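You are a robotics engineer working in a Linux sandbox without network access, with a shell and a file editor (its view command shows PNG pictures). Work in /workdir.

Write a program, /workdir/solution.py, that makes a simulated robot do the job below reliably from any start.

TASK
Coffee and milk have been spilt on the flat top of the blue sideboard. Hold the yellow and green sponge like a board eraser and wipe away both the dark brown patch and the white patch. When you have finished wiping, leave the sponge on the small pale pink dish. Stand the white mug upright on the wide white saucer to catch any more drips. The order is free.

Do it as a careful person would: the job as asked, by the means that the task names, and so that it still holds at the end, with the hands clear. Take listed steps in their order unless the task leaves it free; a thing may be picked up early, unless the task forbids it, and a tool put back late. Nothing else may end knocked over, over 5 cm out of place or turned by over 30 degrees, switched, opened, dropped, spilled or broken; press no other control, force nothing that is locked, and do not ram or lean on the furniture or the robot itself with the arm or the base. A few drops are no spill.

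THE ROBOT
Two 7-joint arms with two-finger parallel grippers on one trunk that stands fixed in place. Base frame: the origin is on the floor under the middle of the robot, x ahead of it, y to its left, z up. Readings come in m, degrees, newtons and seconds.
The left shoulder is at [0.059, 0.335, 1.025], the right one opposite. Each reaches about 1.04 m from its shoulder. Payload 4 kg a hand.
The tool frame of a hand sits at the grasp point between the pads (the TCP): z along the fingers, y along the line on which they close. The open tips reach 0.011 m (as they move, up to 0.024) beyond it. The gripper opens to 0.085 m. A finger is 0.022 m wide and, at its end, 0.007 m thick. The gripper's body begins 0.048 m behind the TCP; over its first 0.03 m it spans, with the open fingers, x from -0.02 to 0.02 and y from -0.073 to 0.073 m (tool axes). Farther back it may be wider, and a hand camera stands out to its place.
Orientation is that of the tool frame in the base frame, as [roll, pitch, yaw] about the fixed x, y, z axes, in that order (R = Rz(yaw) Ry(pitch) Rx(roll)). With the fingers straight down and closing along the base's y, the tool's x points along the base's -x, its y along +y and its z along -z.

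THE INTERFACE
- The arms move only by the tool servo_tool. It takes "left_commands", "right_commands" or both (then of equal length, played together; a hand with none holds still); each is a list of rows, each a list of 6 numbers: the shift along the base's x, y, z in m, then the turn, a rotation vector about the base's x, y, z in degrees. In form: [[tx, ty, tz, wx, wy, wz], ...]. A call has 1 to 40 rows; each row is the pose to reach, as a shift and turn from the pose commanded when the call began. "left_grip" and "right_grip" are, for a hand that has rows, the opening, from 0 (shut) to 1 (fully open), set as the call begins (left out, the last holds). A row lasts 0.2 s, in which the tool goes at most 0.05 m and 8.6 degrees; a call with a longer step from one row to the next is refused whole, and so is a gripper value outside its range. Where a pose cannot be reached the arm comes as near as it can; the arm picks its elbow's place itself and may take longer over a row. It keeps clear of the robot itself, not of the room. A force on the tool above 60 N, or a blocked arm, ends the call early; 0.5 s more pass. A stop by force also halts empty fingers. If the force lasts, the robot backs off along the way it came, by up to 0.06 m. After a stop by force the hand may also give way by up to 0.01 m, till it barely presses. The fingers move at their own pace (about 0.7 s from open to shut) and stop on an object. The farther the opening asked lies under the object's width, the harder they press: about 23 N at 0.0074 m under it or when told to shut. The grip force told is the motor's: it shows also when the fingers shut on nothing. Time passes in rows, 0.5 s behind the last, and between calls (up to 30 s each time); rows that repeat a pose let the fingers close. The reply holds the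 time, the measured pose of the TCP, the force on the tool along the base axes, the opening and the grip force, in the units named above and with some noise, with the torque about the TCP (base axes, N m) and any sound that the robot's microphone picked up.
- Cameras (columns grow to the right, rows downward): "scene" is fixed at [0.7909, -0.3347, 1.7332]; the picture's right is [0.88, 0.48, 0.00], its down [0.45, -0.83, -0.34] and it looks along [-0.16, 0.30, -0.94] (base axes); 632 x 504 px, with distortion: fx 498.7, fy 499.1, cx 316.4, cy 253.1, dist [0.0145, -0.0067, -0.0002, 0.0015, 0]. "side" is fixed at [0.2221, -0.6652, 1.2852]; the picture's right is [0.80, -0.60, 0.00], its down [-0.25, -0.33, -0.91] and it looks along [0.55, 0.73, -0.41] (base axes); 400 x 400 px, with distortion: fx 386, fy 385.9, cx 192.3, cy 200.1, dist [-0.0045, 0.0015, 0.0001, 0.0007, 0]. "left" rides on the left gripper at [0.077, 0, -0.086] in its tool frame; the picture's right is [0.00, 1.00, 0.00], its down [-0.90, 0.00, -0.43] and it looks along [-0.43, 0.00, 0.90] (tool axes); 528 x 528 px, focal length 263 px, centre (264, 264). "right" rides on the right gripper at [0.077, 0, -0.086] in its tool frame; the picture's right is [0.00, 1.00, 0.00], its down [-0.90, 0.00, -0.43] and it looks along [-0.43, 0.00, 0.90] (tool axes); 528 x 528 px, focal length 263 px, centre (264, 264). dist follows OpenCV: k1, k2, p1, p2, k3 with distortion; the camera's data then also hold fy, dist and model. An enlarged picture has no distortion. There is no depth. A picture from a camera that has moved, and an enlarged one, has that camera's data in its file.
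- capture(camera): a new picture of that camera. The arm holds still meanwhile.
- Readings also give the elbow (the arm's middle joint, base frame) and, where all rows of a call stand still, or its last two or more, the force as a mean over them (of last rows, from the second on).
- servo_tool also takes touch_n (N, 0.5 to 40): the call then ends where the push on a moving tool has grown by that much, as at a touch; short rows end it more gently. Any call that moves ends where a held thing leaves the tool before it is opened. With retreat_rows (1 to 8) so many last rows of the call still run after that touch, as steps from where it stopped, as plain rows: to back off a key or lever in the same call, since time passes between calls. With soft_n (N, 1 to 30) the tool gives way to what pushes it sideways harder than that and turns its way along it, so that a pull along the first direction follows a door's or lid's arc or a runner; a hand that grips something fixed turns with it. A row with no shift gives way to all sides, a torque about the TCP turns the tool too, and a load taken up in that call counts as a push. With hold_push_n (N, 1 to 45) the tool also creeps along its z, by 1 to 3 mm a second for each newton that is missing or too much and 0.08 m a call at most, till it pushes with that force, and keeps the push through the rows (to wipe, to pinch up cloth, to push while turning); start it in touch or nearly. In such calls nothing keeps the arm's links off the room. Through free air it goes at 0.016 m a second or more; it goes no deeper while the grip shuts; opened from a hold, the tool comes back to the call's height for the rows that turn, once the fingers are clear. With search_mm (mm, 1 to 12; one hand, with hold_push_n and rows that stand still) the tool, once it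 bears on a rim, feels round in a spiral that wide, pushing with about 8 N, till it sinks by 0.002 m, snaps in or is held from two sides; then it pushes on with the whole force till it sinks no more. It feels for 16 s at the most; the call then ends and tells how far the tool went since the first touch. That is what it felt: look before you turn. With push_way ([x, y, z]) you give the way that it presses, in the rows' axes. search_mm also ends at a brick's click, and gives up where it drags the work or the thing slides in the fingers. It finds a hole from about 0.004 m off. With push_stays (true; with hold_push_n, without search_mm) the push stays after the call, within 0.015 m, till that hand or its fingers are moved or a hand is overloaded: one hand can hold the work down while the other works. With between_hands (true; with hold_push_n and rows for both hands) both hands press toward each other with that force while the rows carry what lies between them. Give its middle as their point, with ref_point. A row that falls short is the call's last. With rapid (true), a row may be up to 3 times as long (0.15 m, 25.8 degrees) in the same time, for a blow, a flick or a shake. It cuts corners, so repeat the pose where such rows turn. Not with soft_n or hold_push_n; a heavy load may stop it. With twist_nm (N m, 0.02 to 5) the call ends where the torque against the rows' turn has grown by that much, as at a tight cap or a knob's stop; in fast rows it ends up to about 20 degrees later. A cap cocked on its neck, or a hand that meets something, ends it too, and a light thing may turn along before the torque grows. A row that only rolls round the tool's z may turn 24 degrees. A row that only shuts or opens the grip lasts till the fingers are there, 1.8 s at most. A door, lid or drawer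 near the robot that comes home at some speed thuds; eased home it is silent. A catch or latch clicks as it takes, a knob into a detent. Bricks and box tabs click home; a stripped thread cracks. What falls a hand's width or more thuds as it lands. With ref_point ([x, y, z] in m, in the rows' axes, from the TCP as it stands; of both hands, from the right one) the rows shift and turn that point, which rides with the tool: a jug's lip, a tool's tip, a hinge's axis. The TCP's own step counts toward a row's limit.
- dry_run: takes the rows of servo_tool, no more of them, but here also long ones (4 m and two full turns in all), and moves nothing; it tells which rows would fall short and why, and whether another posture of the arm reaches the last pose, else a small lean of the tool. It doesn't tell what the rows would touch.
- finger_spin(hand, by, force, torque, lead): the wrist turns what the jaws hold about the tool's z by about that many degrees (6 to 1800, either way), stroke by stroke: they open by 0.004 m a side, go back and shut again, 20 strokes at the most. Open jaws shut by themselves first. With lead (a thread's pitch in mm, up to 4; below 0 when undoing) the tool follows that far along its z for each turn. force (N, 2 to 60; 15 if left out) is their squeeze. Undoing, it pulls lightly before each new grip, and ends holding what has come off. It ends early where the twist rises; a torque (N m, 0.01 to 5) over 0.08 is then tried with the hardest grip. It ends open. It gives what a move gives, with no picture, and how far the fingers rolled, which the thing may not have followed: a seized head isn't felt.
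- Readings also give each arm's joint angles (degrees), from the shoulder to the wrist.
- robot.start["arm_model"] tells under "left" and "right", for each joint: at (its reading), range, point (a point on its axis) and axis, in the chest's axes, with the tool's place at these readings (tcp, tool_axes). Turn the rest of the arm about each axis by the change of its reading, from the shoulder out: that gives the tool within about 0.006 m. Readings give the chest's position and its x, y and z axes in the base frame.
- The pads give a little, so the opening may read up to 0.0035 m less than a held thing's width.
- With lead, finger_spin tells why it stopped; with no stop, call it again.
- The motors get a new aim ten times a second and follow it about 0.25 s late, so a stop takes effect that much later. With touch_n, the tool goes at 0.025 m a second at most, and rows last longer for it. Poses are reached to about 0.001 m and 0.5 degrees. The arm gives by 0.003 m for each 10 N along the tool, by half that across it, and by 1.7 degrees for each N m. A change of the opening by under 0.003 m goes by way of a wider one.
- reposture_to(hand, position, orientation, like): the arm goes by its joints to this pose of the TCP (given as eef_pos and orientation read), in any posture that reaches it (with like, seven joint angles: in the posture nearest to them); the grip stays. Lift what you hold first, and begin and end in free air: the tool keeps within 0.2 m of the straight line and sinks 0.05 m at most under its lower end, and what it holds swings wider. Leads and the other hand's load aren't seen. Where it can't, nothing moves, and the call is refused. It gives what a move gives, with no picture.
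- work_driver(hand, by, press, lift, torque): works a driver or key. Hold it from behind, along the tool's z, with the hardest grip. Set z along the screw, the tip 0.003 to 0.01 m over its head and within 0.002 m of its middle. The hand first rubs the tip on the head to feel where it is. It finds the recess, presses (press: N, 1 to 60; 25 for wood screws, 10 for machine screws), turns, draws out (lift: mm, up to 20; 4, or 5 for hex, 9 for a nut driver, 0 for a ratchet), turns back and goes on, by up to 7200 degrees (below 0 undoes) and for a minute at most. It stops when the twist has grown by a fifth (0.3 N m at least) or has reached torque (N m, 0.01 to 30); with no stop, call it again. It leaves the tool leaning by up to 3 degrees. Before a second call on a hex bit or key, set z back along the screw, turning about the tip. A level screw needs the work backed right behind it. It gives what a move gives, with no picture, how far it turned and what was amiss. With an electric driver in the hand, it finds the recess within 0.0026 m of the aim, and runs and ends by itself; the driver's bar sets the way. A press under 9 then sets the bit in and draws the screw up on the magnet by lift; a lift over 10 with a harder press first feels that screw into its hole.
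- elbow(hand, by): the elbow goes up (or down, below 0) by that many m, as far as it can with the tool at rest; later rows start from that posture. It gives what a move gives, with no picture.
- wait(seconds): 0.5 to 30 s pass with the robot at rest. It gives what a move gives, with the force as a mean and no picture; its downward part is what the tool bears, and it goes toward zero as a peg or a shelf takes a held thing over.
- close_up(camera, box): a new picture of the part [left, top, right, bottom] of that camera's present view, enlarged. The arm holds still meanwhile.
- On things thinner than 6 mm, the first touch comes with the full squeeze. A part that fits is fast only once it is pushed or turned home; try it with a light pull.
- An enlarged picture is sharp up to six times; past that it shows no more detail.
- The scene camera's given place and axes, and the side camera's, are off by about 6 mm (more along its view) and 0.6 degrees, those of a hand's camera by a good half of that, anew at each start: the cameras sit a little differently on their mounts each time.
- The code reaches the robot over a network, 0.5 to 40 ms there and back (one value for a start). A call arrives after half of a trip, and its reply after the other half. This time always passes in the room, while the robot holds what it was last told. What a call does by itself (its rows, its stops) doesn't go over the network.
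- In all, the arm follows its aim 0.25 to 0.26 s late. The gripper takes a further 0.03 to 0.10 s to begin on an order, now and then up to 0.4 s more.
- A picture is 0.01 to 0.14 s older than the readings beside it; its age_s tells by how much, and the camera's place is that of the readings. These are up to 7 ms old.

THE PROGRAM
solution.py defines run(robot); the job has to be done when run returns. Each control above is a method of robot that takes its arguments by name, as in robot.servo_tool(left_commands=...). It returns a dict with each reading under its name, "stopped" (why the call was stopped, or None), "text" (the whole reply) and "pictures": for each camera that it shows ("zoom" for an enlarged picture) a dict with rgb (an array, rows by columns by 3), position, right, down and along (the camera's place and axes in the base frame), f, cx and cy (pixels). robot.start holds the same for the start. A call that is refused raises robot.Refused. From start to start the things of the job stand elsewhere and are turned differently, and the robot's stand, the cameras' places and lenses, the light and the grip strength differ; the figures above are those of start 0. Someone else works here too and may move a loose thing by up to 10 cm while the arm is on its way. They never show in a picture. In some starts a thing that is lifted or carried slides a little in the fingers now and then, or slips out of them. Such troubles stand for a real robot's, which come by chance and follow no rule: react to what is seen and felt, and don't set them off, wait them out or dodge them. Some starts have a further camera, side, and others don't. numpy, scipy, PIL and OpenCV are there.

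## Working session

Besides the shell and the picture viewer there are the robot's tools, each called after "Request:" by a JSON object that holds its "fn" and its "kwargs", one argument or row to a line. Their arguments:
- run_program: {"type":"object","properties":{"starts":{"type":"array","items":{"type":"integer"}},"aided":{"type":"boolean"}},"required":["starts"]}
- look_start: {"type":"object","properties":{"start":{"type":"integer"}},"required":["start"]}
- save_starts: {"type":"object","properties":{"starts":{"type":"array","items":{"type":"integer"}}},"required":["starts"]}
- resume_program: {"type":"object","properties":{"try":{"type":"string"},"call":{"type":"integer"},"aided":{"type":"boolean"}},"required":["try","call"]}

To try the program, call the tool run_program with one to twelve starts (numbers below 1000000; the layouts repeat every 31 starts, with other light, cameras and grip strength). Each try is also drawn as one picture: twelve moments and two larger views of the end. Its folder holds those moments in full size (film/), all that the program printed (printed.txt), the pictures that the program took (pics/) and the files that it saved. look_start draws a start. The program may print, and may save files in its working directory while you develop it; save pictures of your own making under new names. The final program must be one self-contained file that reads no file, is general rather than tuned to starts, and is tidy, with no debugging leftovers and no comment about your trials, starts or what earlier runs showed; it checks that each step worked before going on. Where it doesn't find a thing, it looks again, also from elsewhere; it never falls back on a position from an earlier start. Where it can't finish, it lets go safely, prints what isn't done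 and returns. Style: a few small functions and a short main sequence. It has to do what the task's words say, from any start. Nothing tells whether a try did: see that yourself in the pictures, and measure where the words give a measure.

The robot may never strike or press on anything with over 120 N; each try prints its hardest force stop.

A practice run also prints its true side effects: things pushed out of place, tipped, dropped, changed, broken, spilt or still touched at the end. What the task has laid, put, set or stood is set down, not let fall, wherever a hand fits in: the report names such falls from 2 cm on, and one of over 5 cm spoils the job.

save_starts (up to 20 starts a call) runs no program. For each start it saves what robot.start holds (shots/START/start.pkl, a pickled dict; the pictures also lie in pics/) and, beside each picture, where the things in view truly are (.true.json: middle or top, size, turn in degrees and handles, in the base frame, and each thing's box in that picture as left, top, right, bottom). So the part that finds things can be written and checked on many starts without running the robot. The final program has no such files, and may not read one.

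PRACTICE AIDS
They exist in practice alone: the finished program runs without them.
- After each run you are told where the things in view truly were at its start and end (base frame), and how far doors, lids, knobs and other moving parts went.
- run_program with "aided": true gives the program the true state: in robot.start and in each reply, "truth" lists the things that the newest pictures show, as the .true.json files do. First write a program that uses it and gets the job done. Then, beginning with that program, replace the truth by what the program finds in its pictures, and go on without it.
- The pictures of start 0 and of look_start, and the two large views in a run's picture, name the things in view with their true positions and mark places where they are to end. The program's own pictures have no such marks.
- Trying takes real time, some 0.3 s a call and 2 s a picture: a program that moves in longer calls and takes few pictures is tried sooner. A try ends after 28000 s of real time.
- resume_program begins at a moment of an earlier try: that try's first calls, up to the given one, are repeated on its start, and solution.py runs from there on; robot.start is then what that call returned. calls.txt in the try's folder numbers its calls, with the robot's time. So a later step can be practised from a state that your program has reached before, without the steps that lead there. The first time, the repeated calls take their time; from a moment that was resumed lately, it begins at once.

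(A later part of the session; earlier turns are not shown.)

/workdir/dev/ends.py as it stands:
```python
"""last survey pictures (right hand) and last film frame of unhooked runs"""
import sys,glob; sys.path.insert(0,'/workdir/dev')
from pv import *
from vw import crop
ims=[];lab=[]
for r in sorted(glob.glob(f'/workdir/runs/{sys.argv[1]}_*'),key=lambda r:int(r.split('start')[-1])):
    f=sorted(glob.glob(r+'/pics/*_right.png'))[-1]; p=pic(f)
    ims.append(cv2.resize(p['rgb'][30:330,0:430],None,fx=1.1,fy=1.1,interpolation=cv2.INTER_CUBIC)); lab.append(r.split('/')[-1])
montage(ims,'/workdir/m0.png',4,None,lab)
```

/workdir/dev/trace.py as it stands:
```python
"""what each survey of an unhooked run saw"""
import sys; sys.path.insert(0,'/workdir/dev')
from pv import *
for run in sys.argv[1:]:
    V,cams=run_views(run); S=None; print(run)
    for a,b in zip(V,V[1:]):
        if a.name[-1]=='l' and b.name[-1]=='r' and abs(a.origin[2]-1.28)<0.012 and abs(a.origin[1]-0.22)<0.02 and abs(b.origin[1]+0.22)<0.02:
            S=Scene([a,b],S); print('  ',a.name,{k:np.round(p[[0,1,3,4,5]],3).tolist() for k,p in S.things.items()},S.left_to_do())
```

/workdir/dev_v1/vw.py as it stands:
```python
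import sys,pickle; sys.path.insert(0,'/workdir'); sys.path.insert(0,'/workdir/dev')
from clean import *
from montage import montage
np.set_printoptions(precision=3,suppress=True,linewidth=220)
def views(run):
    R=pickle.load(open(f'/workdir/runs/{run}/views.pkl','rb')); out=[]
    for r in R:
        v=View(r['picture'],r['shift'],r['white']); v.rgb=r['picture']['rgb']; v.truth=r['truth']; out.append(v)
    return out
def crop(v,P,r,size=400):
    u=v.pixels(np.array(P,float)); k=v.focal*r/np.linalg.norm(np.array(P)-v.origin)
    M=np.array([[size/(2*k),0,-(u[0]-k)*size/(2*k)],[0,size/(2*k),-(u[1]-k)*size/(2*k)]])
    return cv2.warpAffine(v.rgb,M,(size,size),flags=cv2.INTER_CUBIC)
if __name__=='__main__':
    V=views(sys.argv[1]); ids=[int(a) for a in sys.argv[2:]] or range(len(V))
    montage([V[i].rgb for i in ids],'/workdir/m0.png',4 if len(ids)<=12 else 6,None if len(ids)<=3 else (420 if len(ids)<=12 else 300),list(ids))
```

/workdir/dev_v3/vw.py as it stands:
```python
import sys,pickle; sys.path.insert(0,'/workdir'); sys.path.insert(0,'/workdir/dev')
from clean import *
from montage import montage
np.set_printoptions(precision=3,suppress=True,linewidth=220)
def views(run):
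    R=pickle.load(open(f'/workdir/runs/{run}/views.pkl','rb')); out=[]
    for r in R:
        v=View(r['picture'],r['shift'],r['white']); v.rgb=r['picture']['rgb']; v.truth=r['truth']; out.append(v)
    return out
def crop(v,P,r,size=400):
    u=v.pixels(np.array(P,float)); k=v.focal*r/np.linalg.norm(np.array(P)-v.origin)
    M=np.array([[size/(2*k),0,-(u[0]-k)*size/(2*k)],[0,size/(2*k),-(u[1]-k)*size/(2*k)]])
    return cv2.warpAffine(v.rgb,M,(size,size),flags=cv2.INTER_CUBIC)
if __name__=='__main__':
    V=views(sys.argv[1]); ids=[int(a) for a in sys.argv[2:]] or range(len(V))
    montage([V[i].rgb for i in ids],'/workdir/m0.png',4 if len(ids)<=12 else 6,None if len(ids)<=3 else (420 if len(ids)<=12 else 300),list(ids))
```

Request:
{"fn": "run_program", "kwargs": {
  "starts": [71003,82417,93551,104729,215803,326987,437051,548113,659279,760331,871499,982567]
}}

```text
start 71003: the program ran to its end; ended at 171 s after 68 calls; force stops 0; side effects: none; picture: runs/038_start71003/film.png
truly, at the start (base frame, m): sponge middle [0.72, -0.362, 0.816]; shell dish middle [0.89, -0.302, 0.814], turned 28.0 degrees; white mug middle [0.929, 0.139, 0.849], turned -45.0 degrees; saucer middle [0.92, -0.034, 0.81], turned 3.0 degrees; tissue box middle [0.779, 0.401, 0.836], turned -72.0 degrees
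truly, at the end (base frame, m): sponge middle [0.888, -0.309, 0.842]; shell dish middle [0.89, -0.302, 0.814], turned 28.0 degrees; white mug middle [0.938, -0.049, 0.855], turned -45.0 degrees; saucer middle [0.92, -0.034, 0.81], turned 3.0 degrees; tissue box middle [0.779, 0.401, 0.836], turned -72.0 degrees
truly, parts that move: top wrapping sideboard drawer slides from 0 (shut) to 308 (open) mm: 0 at the start, 0 to 0 on the way, 0 at the end; right wrapping sideboard door turns from 0 (shut) to 108 (open) degrees: 0 at the start, 0 to 0 on the way, 0 at the end
Done.

start 82417: the program ran to its end; ended at 199 s after 84 calls; force stops 0; side effects: none; picture: runs/038_start82417/film.png
truly, at the start (base frame, m): sponge middle [0.598, -0.187, 0.816]; shell dish middle [0.785, -0.242, 0.814], turned -3.0 degrees; white mug middle [0.901, 0.353, 0.849], turned 116.0 degrees; saucer middle [0.85, 0.084, 0.81], turned -167.0 degrees; tissue box middle [0.729, 0.401, 0.836], turned -72.0 degrees
truly, at the end (base frame, m): sponge middle [0.78, -0.246, 0.842]; shell dish middle [0.785, -0.242, 0.814], turned -3.0 degrees; white mug middle [0.842, 0.097, 0.855], turned 126.0 degrees; saucer middle [0.85, 0.084, 0.81], turned -167.0 degrees; tissue box middle [0.729, 0.401, 0.836], turned -72.0 degrees
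truly, parts that move: top wrapping sideboard drawer slides from 0 (shut) to 308 (open) mm: 0 at the start, 0 to 0 on the way, 0 at the end; middle wrapping sideboard drawer slides from 0 (shut) to 308 (open) mm: 0 at the start, 0 to 0 on the way, 0 at the end
Setback: the mug is not seen where it was
Done.

start 93551: the program ran to its end; ended at 179 s after 70 calls; force stops 0; side effects: none; picture: runs/038_start93551/film.png
truly, at the start (base frame, m): sponge middle [0.72, -0.316, 0.816]; shell dish middle [0.899, -0.268, 0.814], turned -34.0 degrees; white mug middle [0.854, 0.139, 0.849], turned 176.0 degrees; saucer middle [0.836, -0.085, 0.81], turned 62.0 degrees
truly, at the end (base frame, m): sponge middle [0.897, -0.262, 0.842]; shell dish middle [0.899, -0.268, 0.814], turned -34.0 degrees; white mug middle [0.82, -0.077, 0.855], turned 160.0 degrees; saucer middle [0.836, -0.085, 0.81], turned 62.0 degrees; tissue box middle [0.729, 0.401, 0.836], turned -72.0 degrees
Done.

start 104729: the program ran to its end; ended at 172 s after 74 calls; force stops 0; side effects: none; picture: runs/038_start104729/film.png
truly, at the start (base frame, m): sponge middle [0.85, -0.135, 0.816]; shell dish middle [0.795, -0.315, 0.814], turned 60.0 degrees; white mug middle [0.818, 0.247, 0.849], turned 178.0 degrees; saucer middle [0.893, 0.063, 0.81], turned -40.0 degrees
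truly, at the end (base frame, m): sponge middle [0.794, -0.322, 0.842]; shell dish middle [0.795, -0.315, 0.814], turned 60.0 degrees; white mug middle [0.872, 0.063, 0.855], turned 176.0 degrees; saucer middle [0.893, 0.063, 0.81], turned -40.0 degrees
truly, parts that move: top wrapping sideboard drawer slides from 0 (shut) to 308 (open) mm: 0 at the start, 0 to 0 on the way, 0 at the end; middle wrapping sideboard drawer slides from 0 (shut) to 308 (open) mm: 0 at the start, 0 to 0 on the way, 0 at the end
Done.

start 215803: the program ran to its end; ended at 177 s after 76 calls; force stops 0; side effects: none; picture: runs/038_start215803/film.png
truly, at the start (base frame, m): sponge middle [0.694, -0.254, 0.816]; shell dish middle [0.945, -0.166, 0.814], turned -49.0 degrees; white mug middle [0.941, 0.173, 0.849], turned 164.0 degrees; saucer middle [0.918, 0.019, 0.81], turned -172.0 degrees
truly, at the end (base frame, m): sponge middle [0.94, -0.159, 0.842]; shell dish middle [0.945, -0.166, 0.814], turned -49.0 degrees; white mug middle [0.909, 0.022, 0.855], turned 160.0 degrees; saucer middle [0.918, 0.018, 0.81], turned -172.0 degrees; tissue box middle [0.779, 0.401, 0.836], turned -72.0 degrees
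truly, parts that move: top wrapping sideboard drawer slides from 0 (shut) to 308 (open) mm: 0 at the start, 0 to 0 on the way, 0 at the end; right wrapping sideboard door turns from 0 (shut) to 108 (open) degrees: 0 at the start, 0 to 0 on the way, 0 at the end; middle wrapping sideboard drawer slides from 0 (shut) to 308 (open) mm: 0 at the start, 0 to 0 on the way, 0 at the end
Setback: the mug is not seen where it was
Done.

start 326987: the program ran to its end; ended at 170 s after 63 calls; force stops 0; side effects: none; picture: runs/038_start326987/film.png
truly, at the start (base frame, m): sponge middle [0.848, -0.263, 0.816]; shell dish middle [0.735, -0.349, 0.814], turned 91.0 degrees; white mug middle [0.905, 0.187, 0.849], turned -147.0 degrees; saucer middle [0.901, -0.067, 0.81], turned 92.0 degrees
truly, at the end (base frame, m): sponge middle [0.736, -0.358, 0.842]; shell dish middle [0.735, -0.349, 0.814], turned 91.0 degrees; white mug middle [0.884, -0.065, 0.855], turned 173.0 degrees; saucer middle [0.901, -0.067, 0.81], turned 92.0 degrees; tissue box middle [0.779, 0.402, 0.836], turned -72.0 degrees
truly, parts that move: top wrapping sideboard drawer slides from 0 (shut) to 308 (open) mm: 0 at the start, 0 to 0 on the way, 0 at the end; middle wrapping sideboard drawer slides from 0 (shut) to 308 (open) mm: 0 at the start, 0 to 0 on the way, 0 at the end
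Done.

start 437051: the program ran to its end; ended at 172 s after 66 calls; force stops 0; side effects: none; picture: runs/038_start437051/film.png
truly, at the start (base frame, m): sponge middle [0.72, -0.362, 0.816]; shell dish middle [0.89, -0.302, 0.814], turned 28.0 degrees; white mug middle [0.929, 0.139, 0.849], turned -45.0 degrees; saucer middle [0.92, -0.034, 0.81], turned 3.0 degrees
truly, at the end (base frame, m): sponge middle [0.888, -0.302, 0.842]; shell dish middle [0.89, -0.302, 0.814], turned 28.0 degrees; white mug middle [0.936, -0.044, 0.855], turned -45.0 degrees; saucer middle [0.92, -0.034, 0.81], turned 3.0 degrees; tissue box middle [0.779, 0.401, 0.836], turned -72.0 degrees
truly, parts that move: top wrapping sideboard drawer slides from 0 (shut) to 308 (open) mm: 0 at the start, 0 to 0 on the way, 0 at the end; right wrapping sideboard door turns from 0 (shut) to 108 (open) degrees: 0 at the start, 0 to 0 on the way, 0 at the end; middle wrapping sideboard drawer slides from 0 (shut) to 308 (open) mm: 0 at the start, 0 to 0 on the way, 0 at the end
Done.

start 548113: the program ran to its end; ended at 171 s after 68 calls; force stops 0; side effects: none; picture: runs/038_start548113/film.png
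truly, at the start (base frame, m): sponge middle [0.654, -0.171, 0.816]; shell dish middle [0.658, -0.302, 0.814], turned 31.0 degrees; white mug middle [0.885, 0.322, 0.849], turned -84.0 degrees; saucer middle [0.83, 0.073, 0.81], turned -8.0 degrees; tissue box middle [0.729, 0.401, 0.836], turned -72.0 degrees
truly, at the end (base frame, m): sponge middle [0.65, -0.306, 0.842]; shell dish middle [0.658, -0.302, 0.814], turned 31.0 degrees; white mug middle [0.835, 0.056, 0.855], turned -73.0 degrees; saucer middle [0.83, 0.073, 0.81], turned -8.0 degrees; tissue box middle [0.729, 0.401, 0.836], turned -72.0 degrees
truly, parts that move: top wrapping sideboard drawer slides from 0 (shut) to 308 (open) mm: 0 at the start, 0 to 0 on the way, 0 at the end; middle wrapping sideboard drawer slides from 0 (shut) to 308 (open) mm: 0 at the start, 0 to 0 on the way, 0 at the end
Done.

start 659279: the program ran to its end; ended at 165 s after 63 calls; force stops 0; side effects: none; picture: runs/038_start659279/film.png
truly, at the start (base frame, m): sponge middle [0.654, -0.171, 0.816]; shell dish middle [0.658, -0.302, 0.814], turned 31.0 degrees; white mug middle [0.885, 0.322, 0.849], turned -84.0 degrees; saucer middle [0.83, 0.073, 0.81], turned -8.0 degrees
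truly, at the end (base frame, m): sponge middle [0.651, -0.309, 0.842]; shell dish middle [0.658, -0.302, 0.814], turned 31.0 degrees; white mug middle [0.837, 0.054, 0.855], turned -73.0 degrees; saucer middle [0.83, 0.073, 0.81], turned -8.0 degrees; tissue box middle [0.729, 0.401, 0.836], turned -72.0 degrees
Done.

start 760331: the program ran to its end; ended at 180 s after 72 calls; force stops 0; side effects: none; picture: runs/038_start760331/film.png
truly, at the start (base frame, m): sponge middle [0.67, -0.326, 0.816]; shell dish middle [0.817, -0.38, 0.814], turned -69.0 degrees; white mug middle [0.911, 0.186, 0.849], turned 95.0 degrees; saucer middle [0.924, -0.015, 0.81], turned 86.0 degrees
truly, at the end (base frame, m): sponge middle [0.815, -0.373, 0.842]; shell dish middle [0.817, -0.38, 0.814], turned -69.0 degrees; white mug middle [0.914, 0.003, 0.855], turned 129.0 degrees; saucer middle [0.924, -0.015, 0.81], turned 86.0 degrees; tissue box middle [0.779, 0.401, 0.836], turned -72.0 degrees
truly, parts that move: top wrapping sideboard drawer slides from 0 (shut) to 308 (open) mm: 0 at the start, 0 to 0 on the way, 0 at the end; right wrapping sideboard door turns from 0 (shut) to 108 (open) degrees: 0 at the start, 0 to 0 on the way, 0 at the end; middle wrapping sideboard drawer slides from 0 (shut) to 308 (open) mm: 0 at the start, 0 to 0 on the way, 0 at the end
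Done.

start 871499: the program ran to its end; ended at 185 s after 68 calls; force stops 0; side effects: none; picture: runs/038_start871499/film.png
truly, at the start (base frame, m): sponge middle [0.777, -0.349, 0.816]; shell dish middle [0.75, -0.495, 0.814], turned -148.0 degrees; white mug middle [0.902, 0.278, 0.849], turned 69.0 degrees; saucer middle [0.847, -0.178, 0.81], turned 112.0 degrees
truly, at the end (base frame, m): sponge middle [0.759, -0.493, 0.842]; shell dish middle [0.75, -0.495, 0.814], turned -148.0 degrees; white mug middle [0.866, -0.175, 0.855], turned 15.0 degrees; saucer middle [0.847, -0.178, 0.81], turned 112.0 degrees; tissue box middle [0.729, 0.351, 0.836], turned -72.0 degrees
truly, parts that move: top wrapping sideboard drawer slides from 0 (shut) to 308 (open) mm: 0 at the start, 0 to 0 on the way, 0 at the end; middle wrapping sideboard drawer slides from 0 (shut) to 308 (open) mm: 0 at the start, 0 to 0 on the way, 0 at the end
Done.

start 982567: the program ran to its end; ended at 217 s after 96 calls; force stops 0; side effects: none; picture: runs/038_start982567/film.png
truly, at the start (base frame, m): sponge middle [0.669, -0.253, 0.816]; shell dish middle [0.83, -0.3, 0.814], turned -16.0 degrees; white mug middle [0.818, 0.067, 0.849], turned 115.0 degrees; saucer middle [0.825, -0.096, 0.81], turned 1.0 degrees
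truly, at the end (base frame, m): sponge middle [0.827, -0.298, 0.842]; shell dish middle [0.83, -0.3, 0.814], turned -16.0 degrees; white mug middle [0.819, -0.086, 0.855], turned 133.0 degrees; saucer middle [0.825, -0.096, 0.81], turned 1.0 degrees; tissue box middle [0.729, 0.401, 0.836], turned -72.0 degrees
truly, parts that move: top wrapping sideboard drawer slides from 0 (shut) to 308 (open) mm: 0 at the start, 0 to 0 on the way, 0 at the end
Setback: the mug is not in the fingers
Done.
```

```bash
cd /workdir && python3 dev/ends.py 038 && python3 -c "
from PIL import Image
i=Image.open('m0.png'); i.resize((int(i.width*0.8),int(i.height*0.8)),Image.LANCZOS).save('m1.png')" && python3 dev/trace.py 038_start82417 038_start215803 038_start982567 | sed -E "s/\{.*('mug': \[[^]]*\]).*\}/\1/"; cat runs/03[4568]_*/printed.txt | sort | uniq -c; grep -l Setback runs/03[4568]_*/printed.txt | wc -l; md5sum solution.py runs/038_start982567/solution.py runs/034_start6220/solution.py; grep -n -i -E "truth|open\(|pickle|debug|hook|start [0-9]" solution.py
```

```text
038_start82417
   007l 'mug': [0.906, 0.337, 117.0, 0.0, 0.0] ['coffee', 'milk', 'mug', 'sponge']
   023l 'mug': [0.859, 0.337, 117.0, 0.0, 0.0] ['coffee', 'milk', 'mug', 'sponge']
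   058l 'mug': [0.853, 0.082, 129.0, 0.0, 0.0] ['coffee', 'milk', 'sponge']
   108l 'mug': [0.853, 0.083, 126.0, 0.0, 0.0] []
038_start215803
   007l 'mug': [0.955, 0.169, 165.0, 0.0, 0.0] ['coffee', 'milk', 'mug', 'sponge']
   018l 'mug': [0.922, 0.21, 165.0, 0.0, 0.0] ['coffee', 'milk', 'mug', 'sponge']
   049l 'mug': [0.923, 0.017, 159.0, 0.0, 0.0] ['coffee', 'milk', 'sponge']
   098l 'mug': [0.924, 0.018, 159.0, 0.0, 0.0] []
038_start982567
   007l 'mug': [0.827, 0.052, 117.0, 0.0, 0.0] ['coffee', 'milk', 'mug', 'sponge']
   035l 'mug': [0.836, -0.004, 117.0, 0.0, 0.0] ['coffee', 'milk', 'mug', 'sponge']
   069l 'mug': [0.834, -0.098, 132.0, 0.0, 0.0] ['coffee', 'milk', 'sponge']
   120l 'mug': [0.834, -0.098, 132.0, 0.0, 0.0] []
     43 Done.
      2 Setback: the mug does not hang free in the fingers
      1 Setback: the mug is not in the fingers
      5 Setback: the mug is not seen where it was
7
3fa857f5d48c7c99649fe4a8143f81e1  solution.py
3fa857f5d48c7c99649fe4a8143f81e1  runs/038_start982567/solution.py
3fa857f5d48c7c99649fe4a8143f81e1  runs/034_start6220/solution.py
```

View /workdir/m1.png

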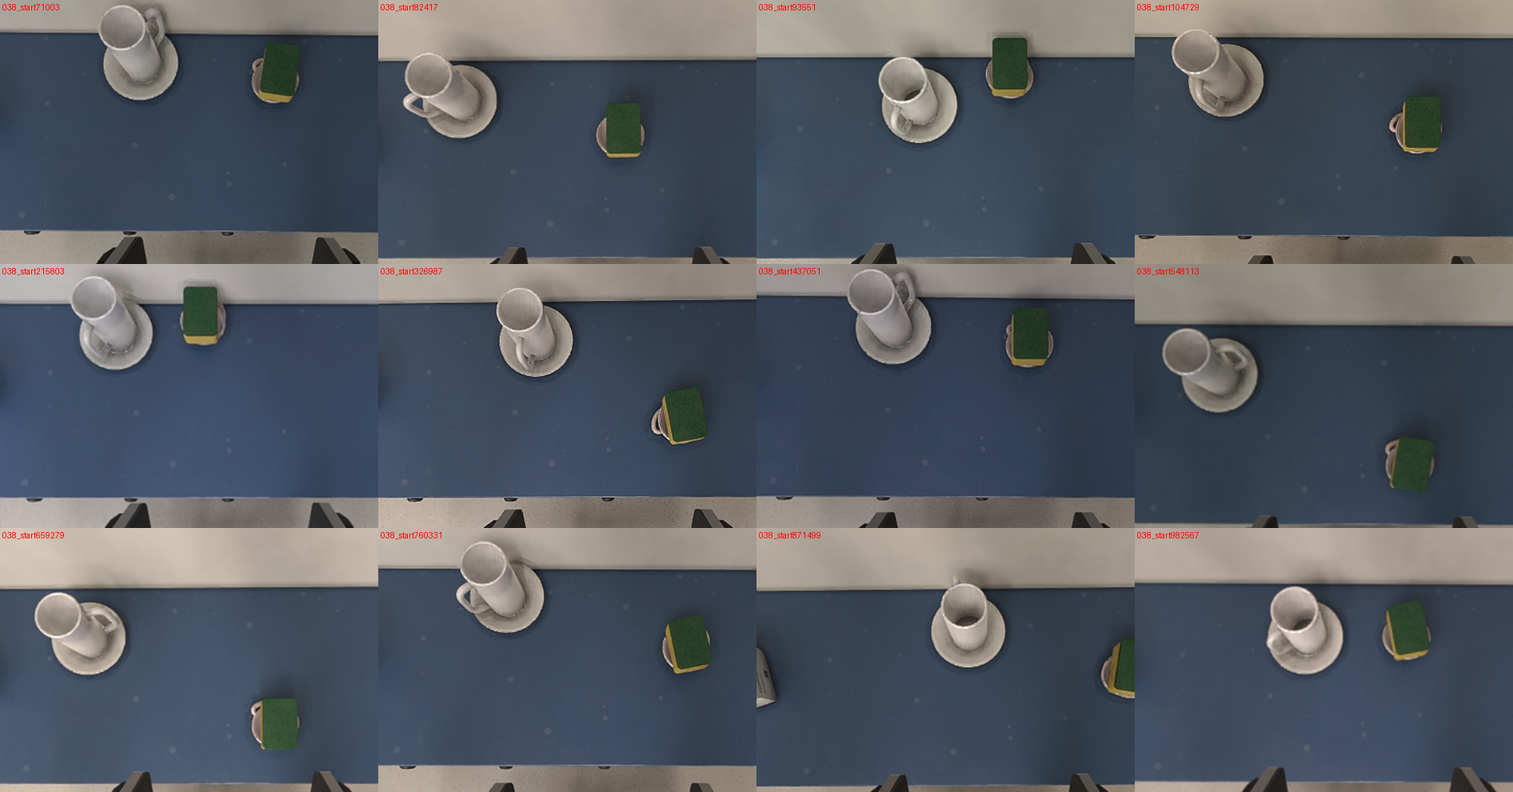

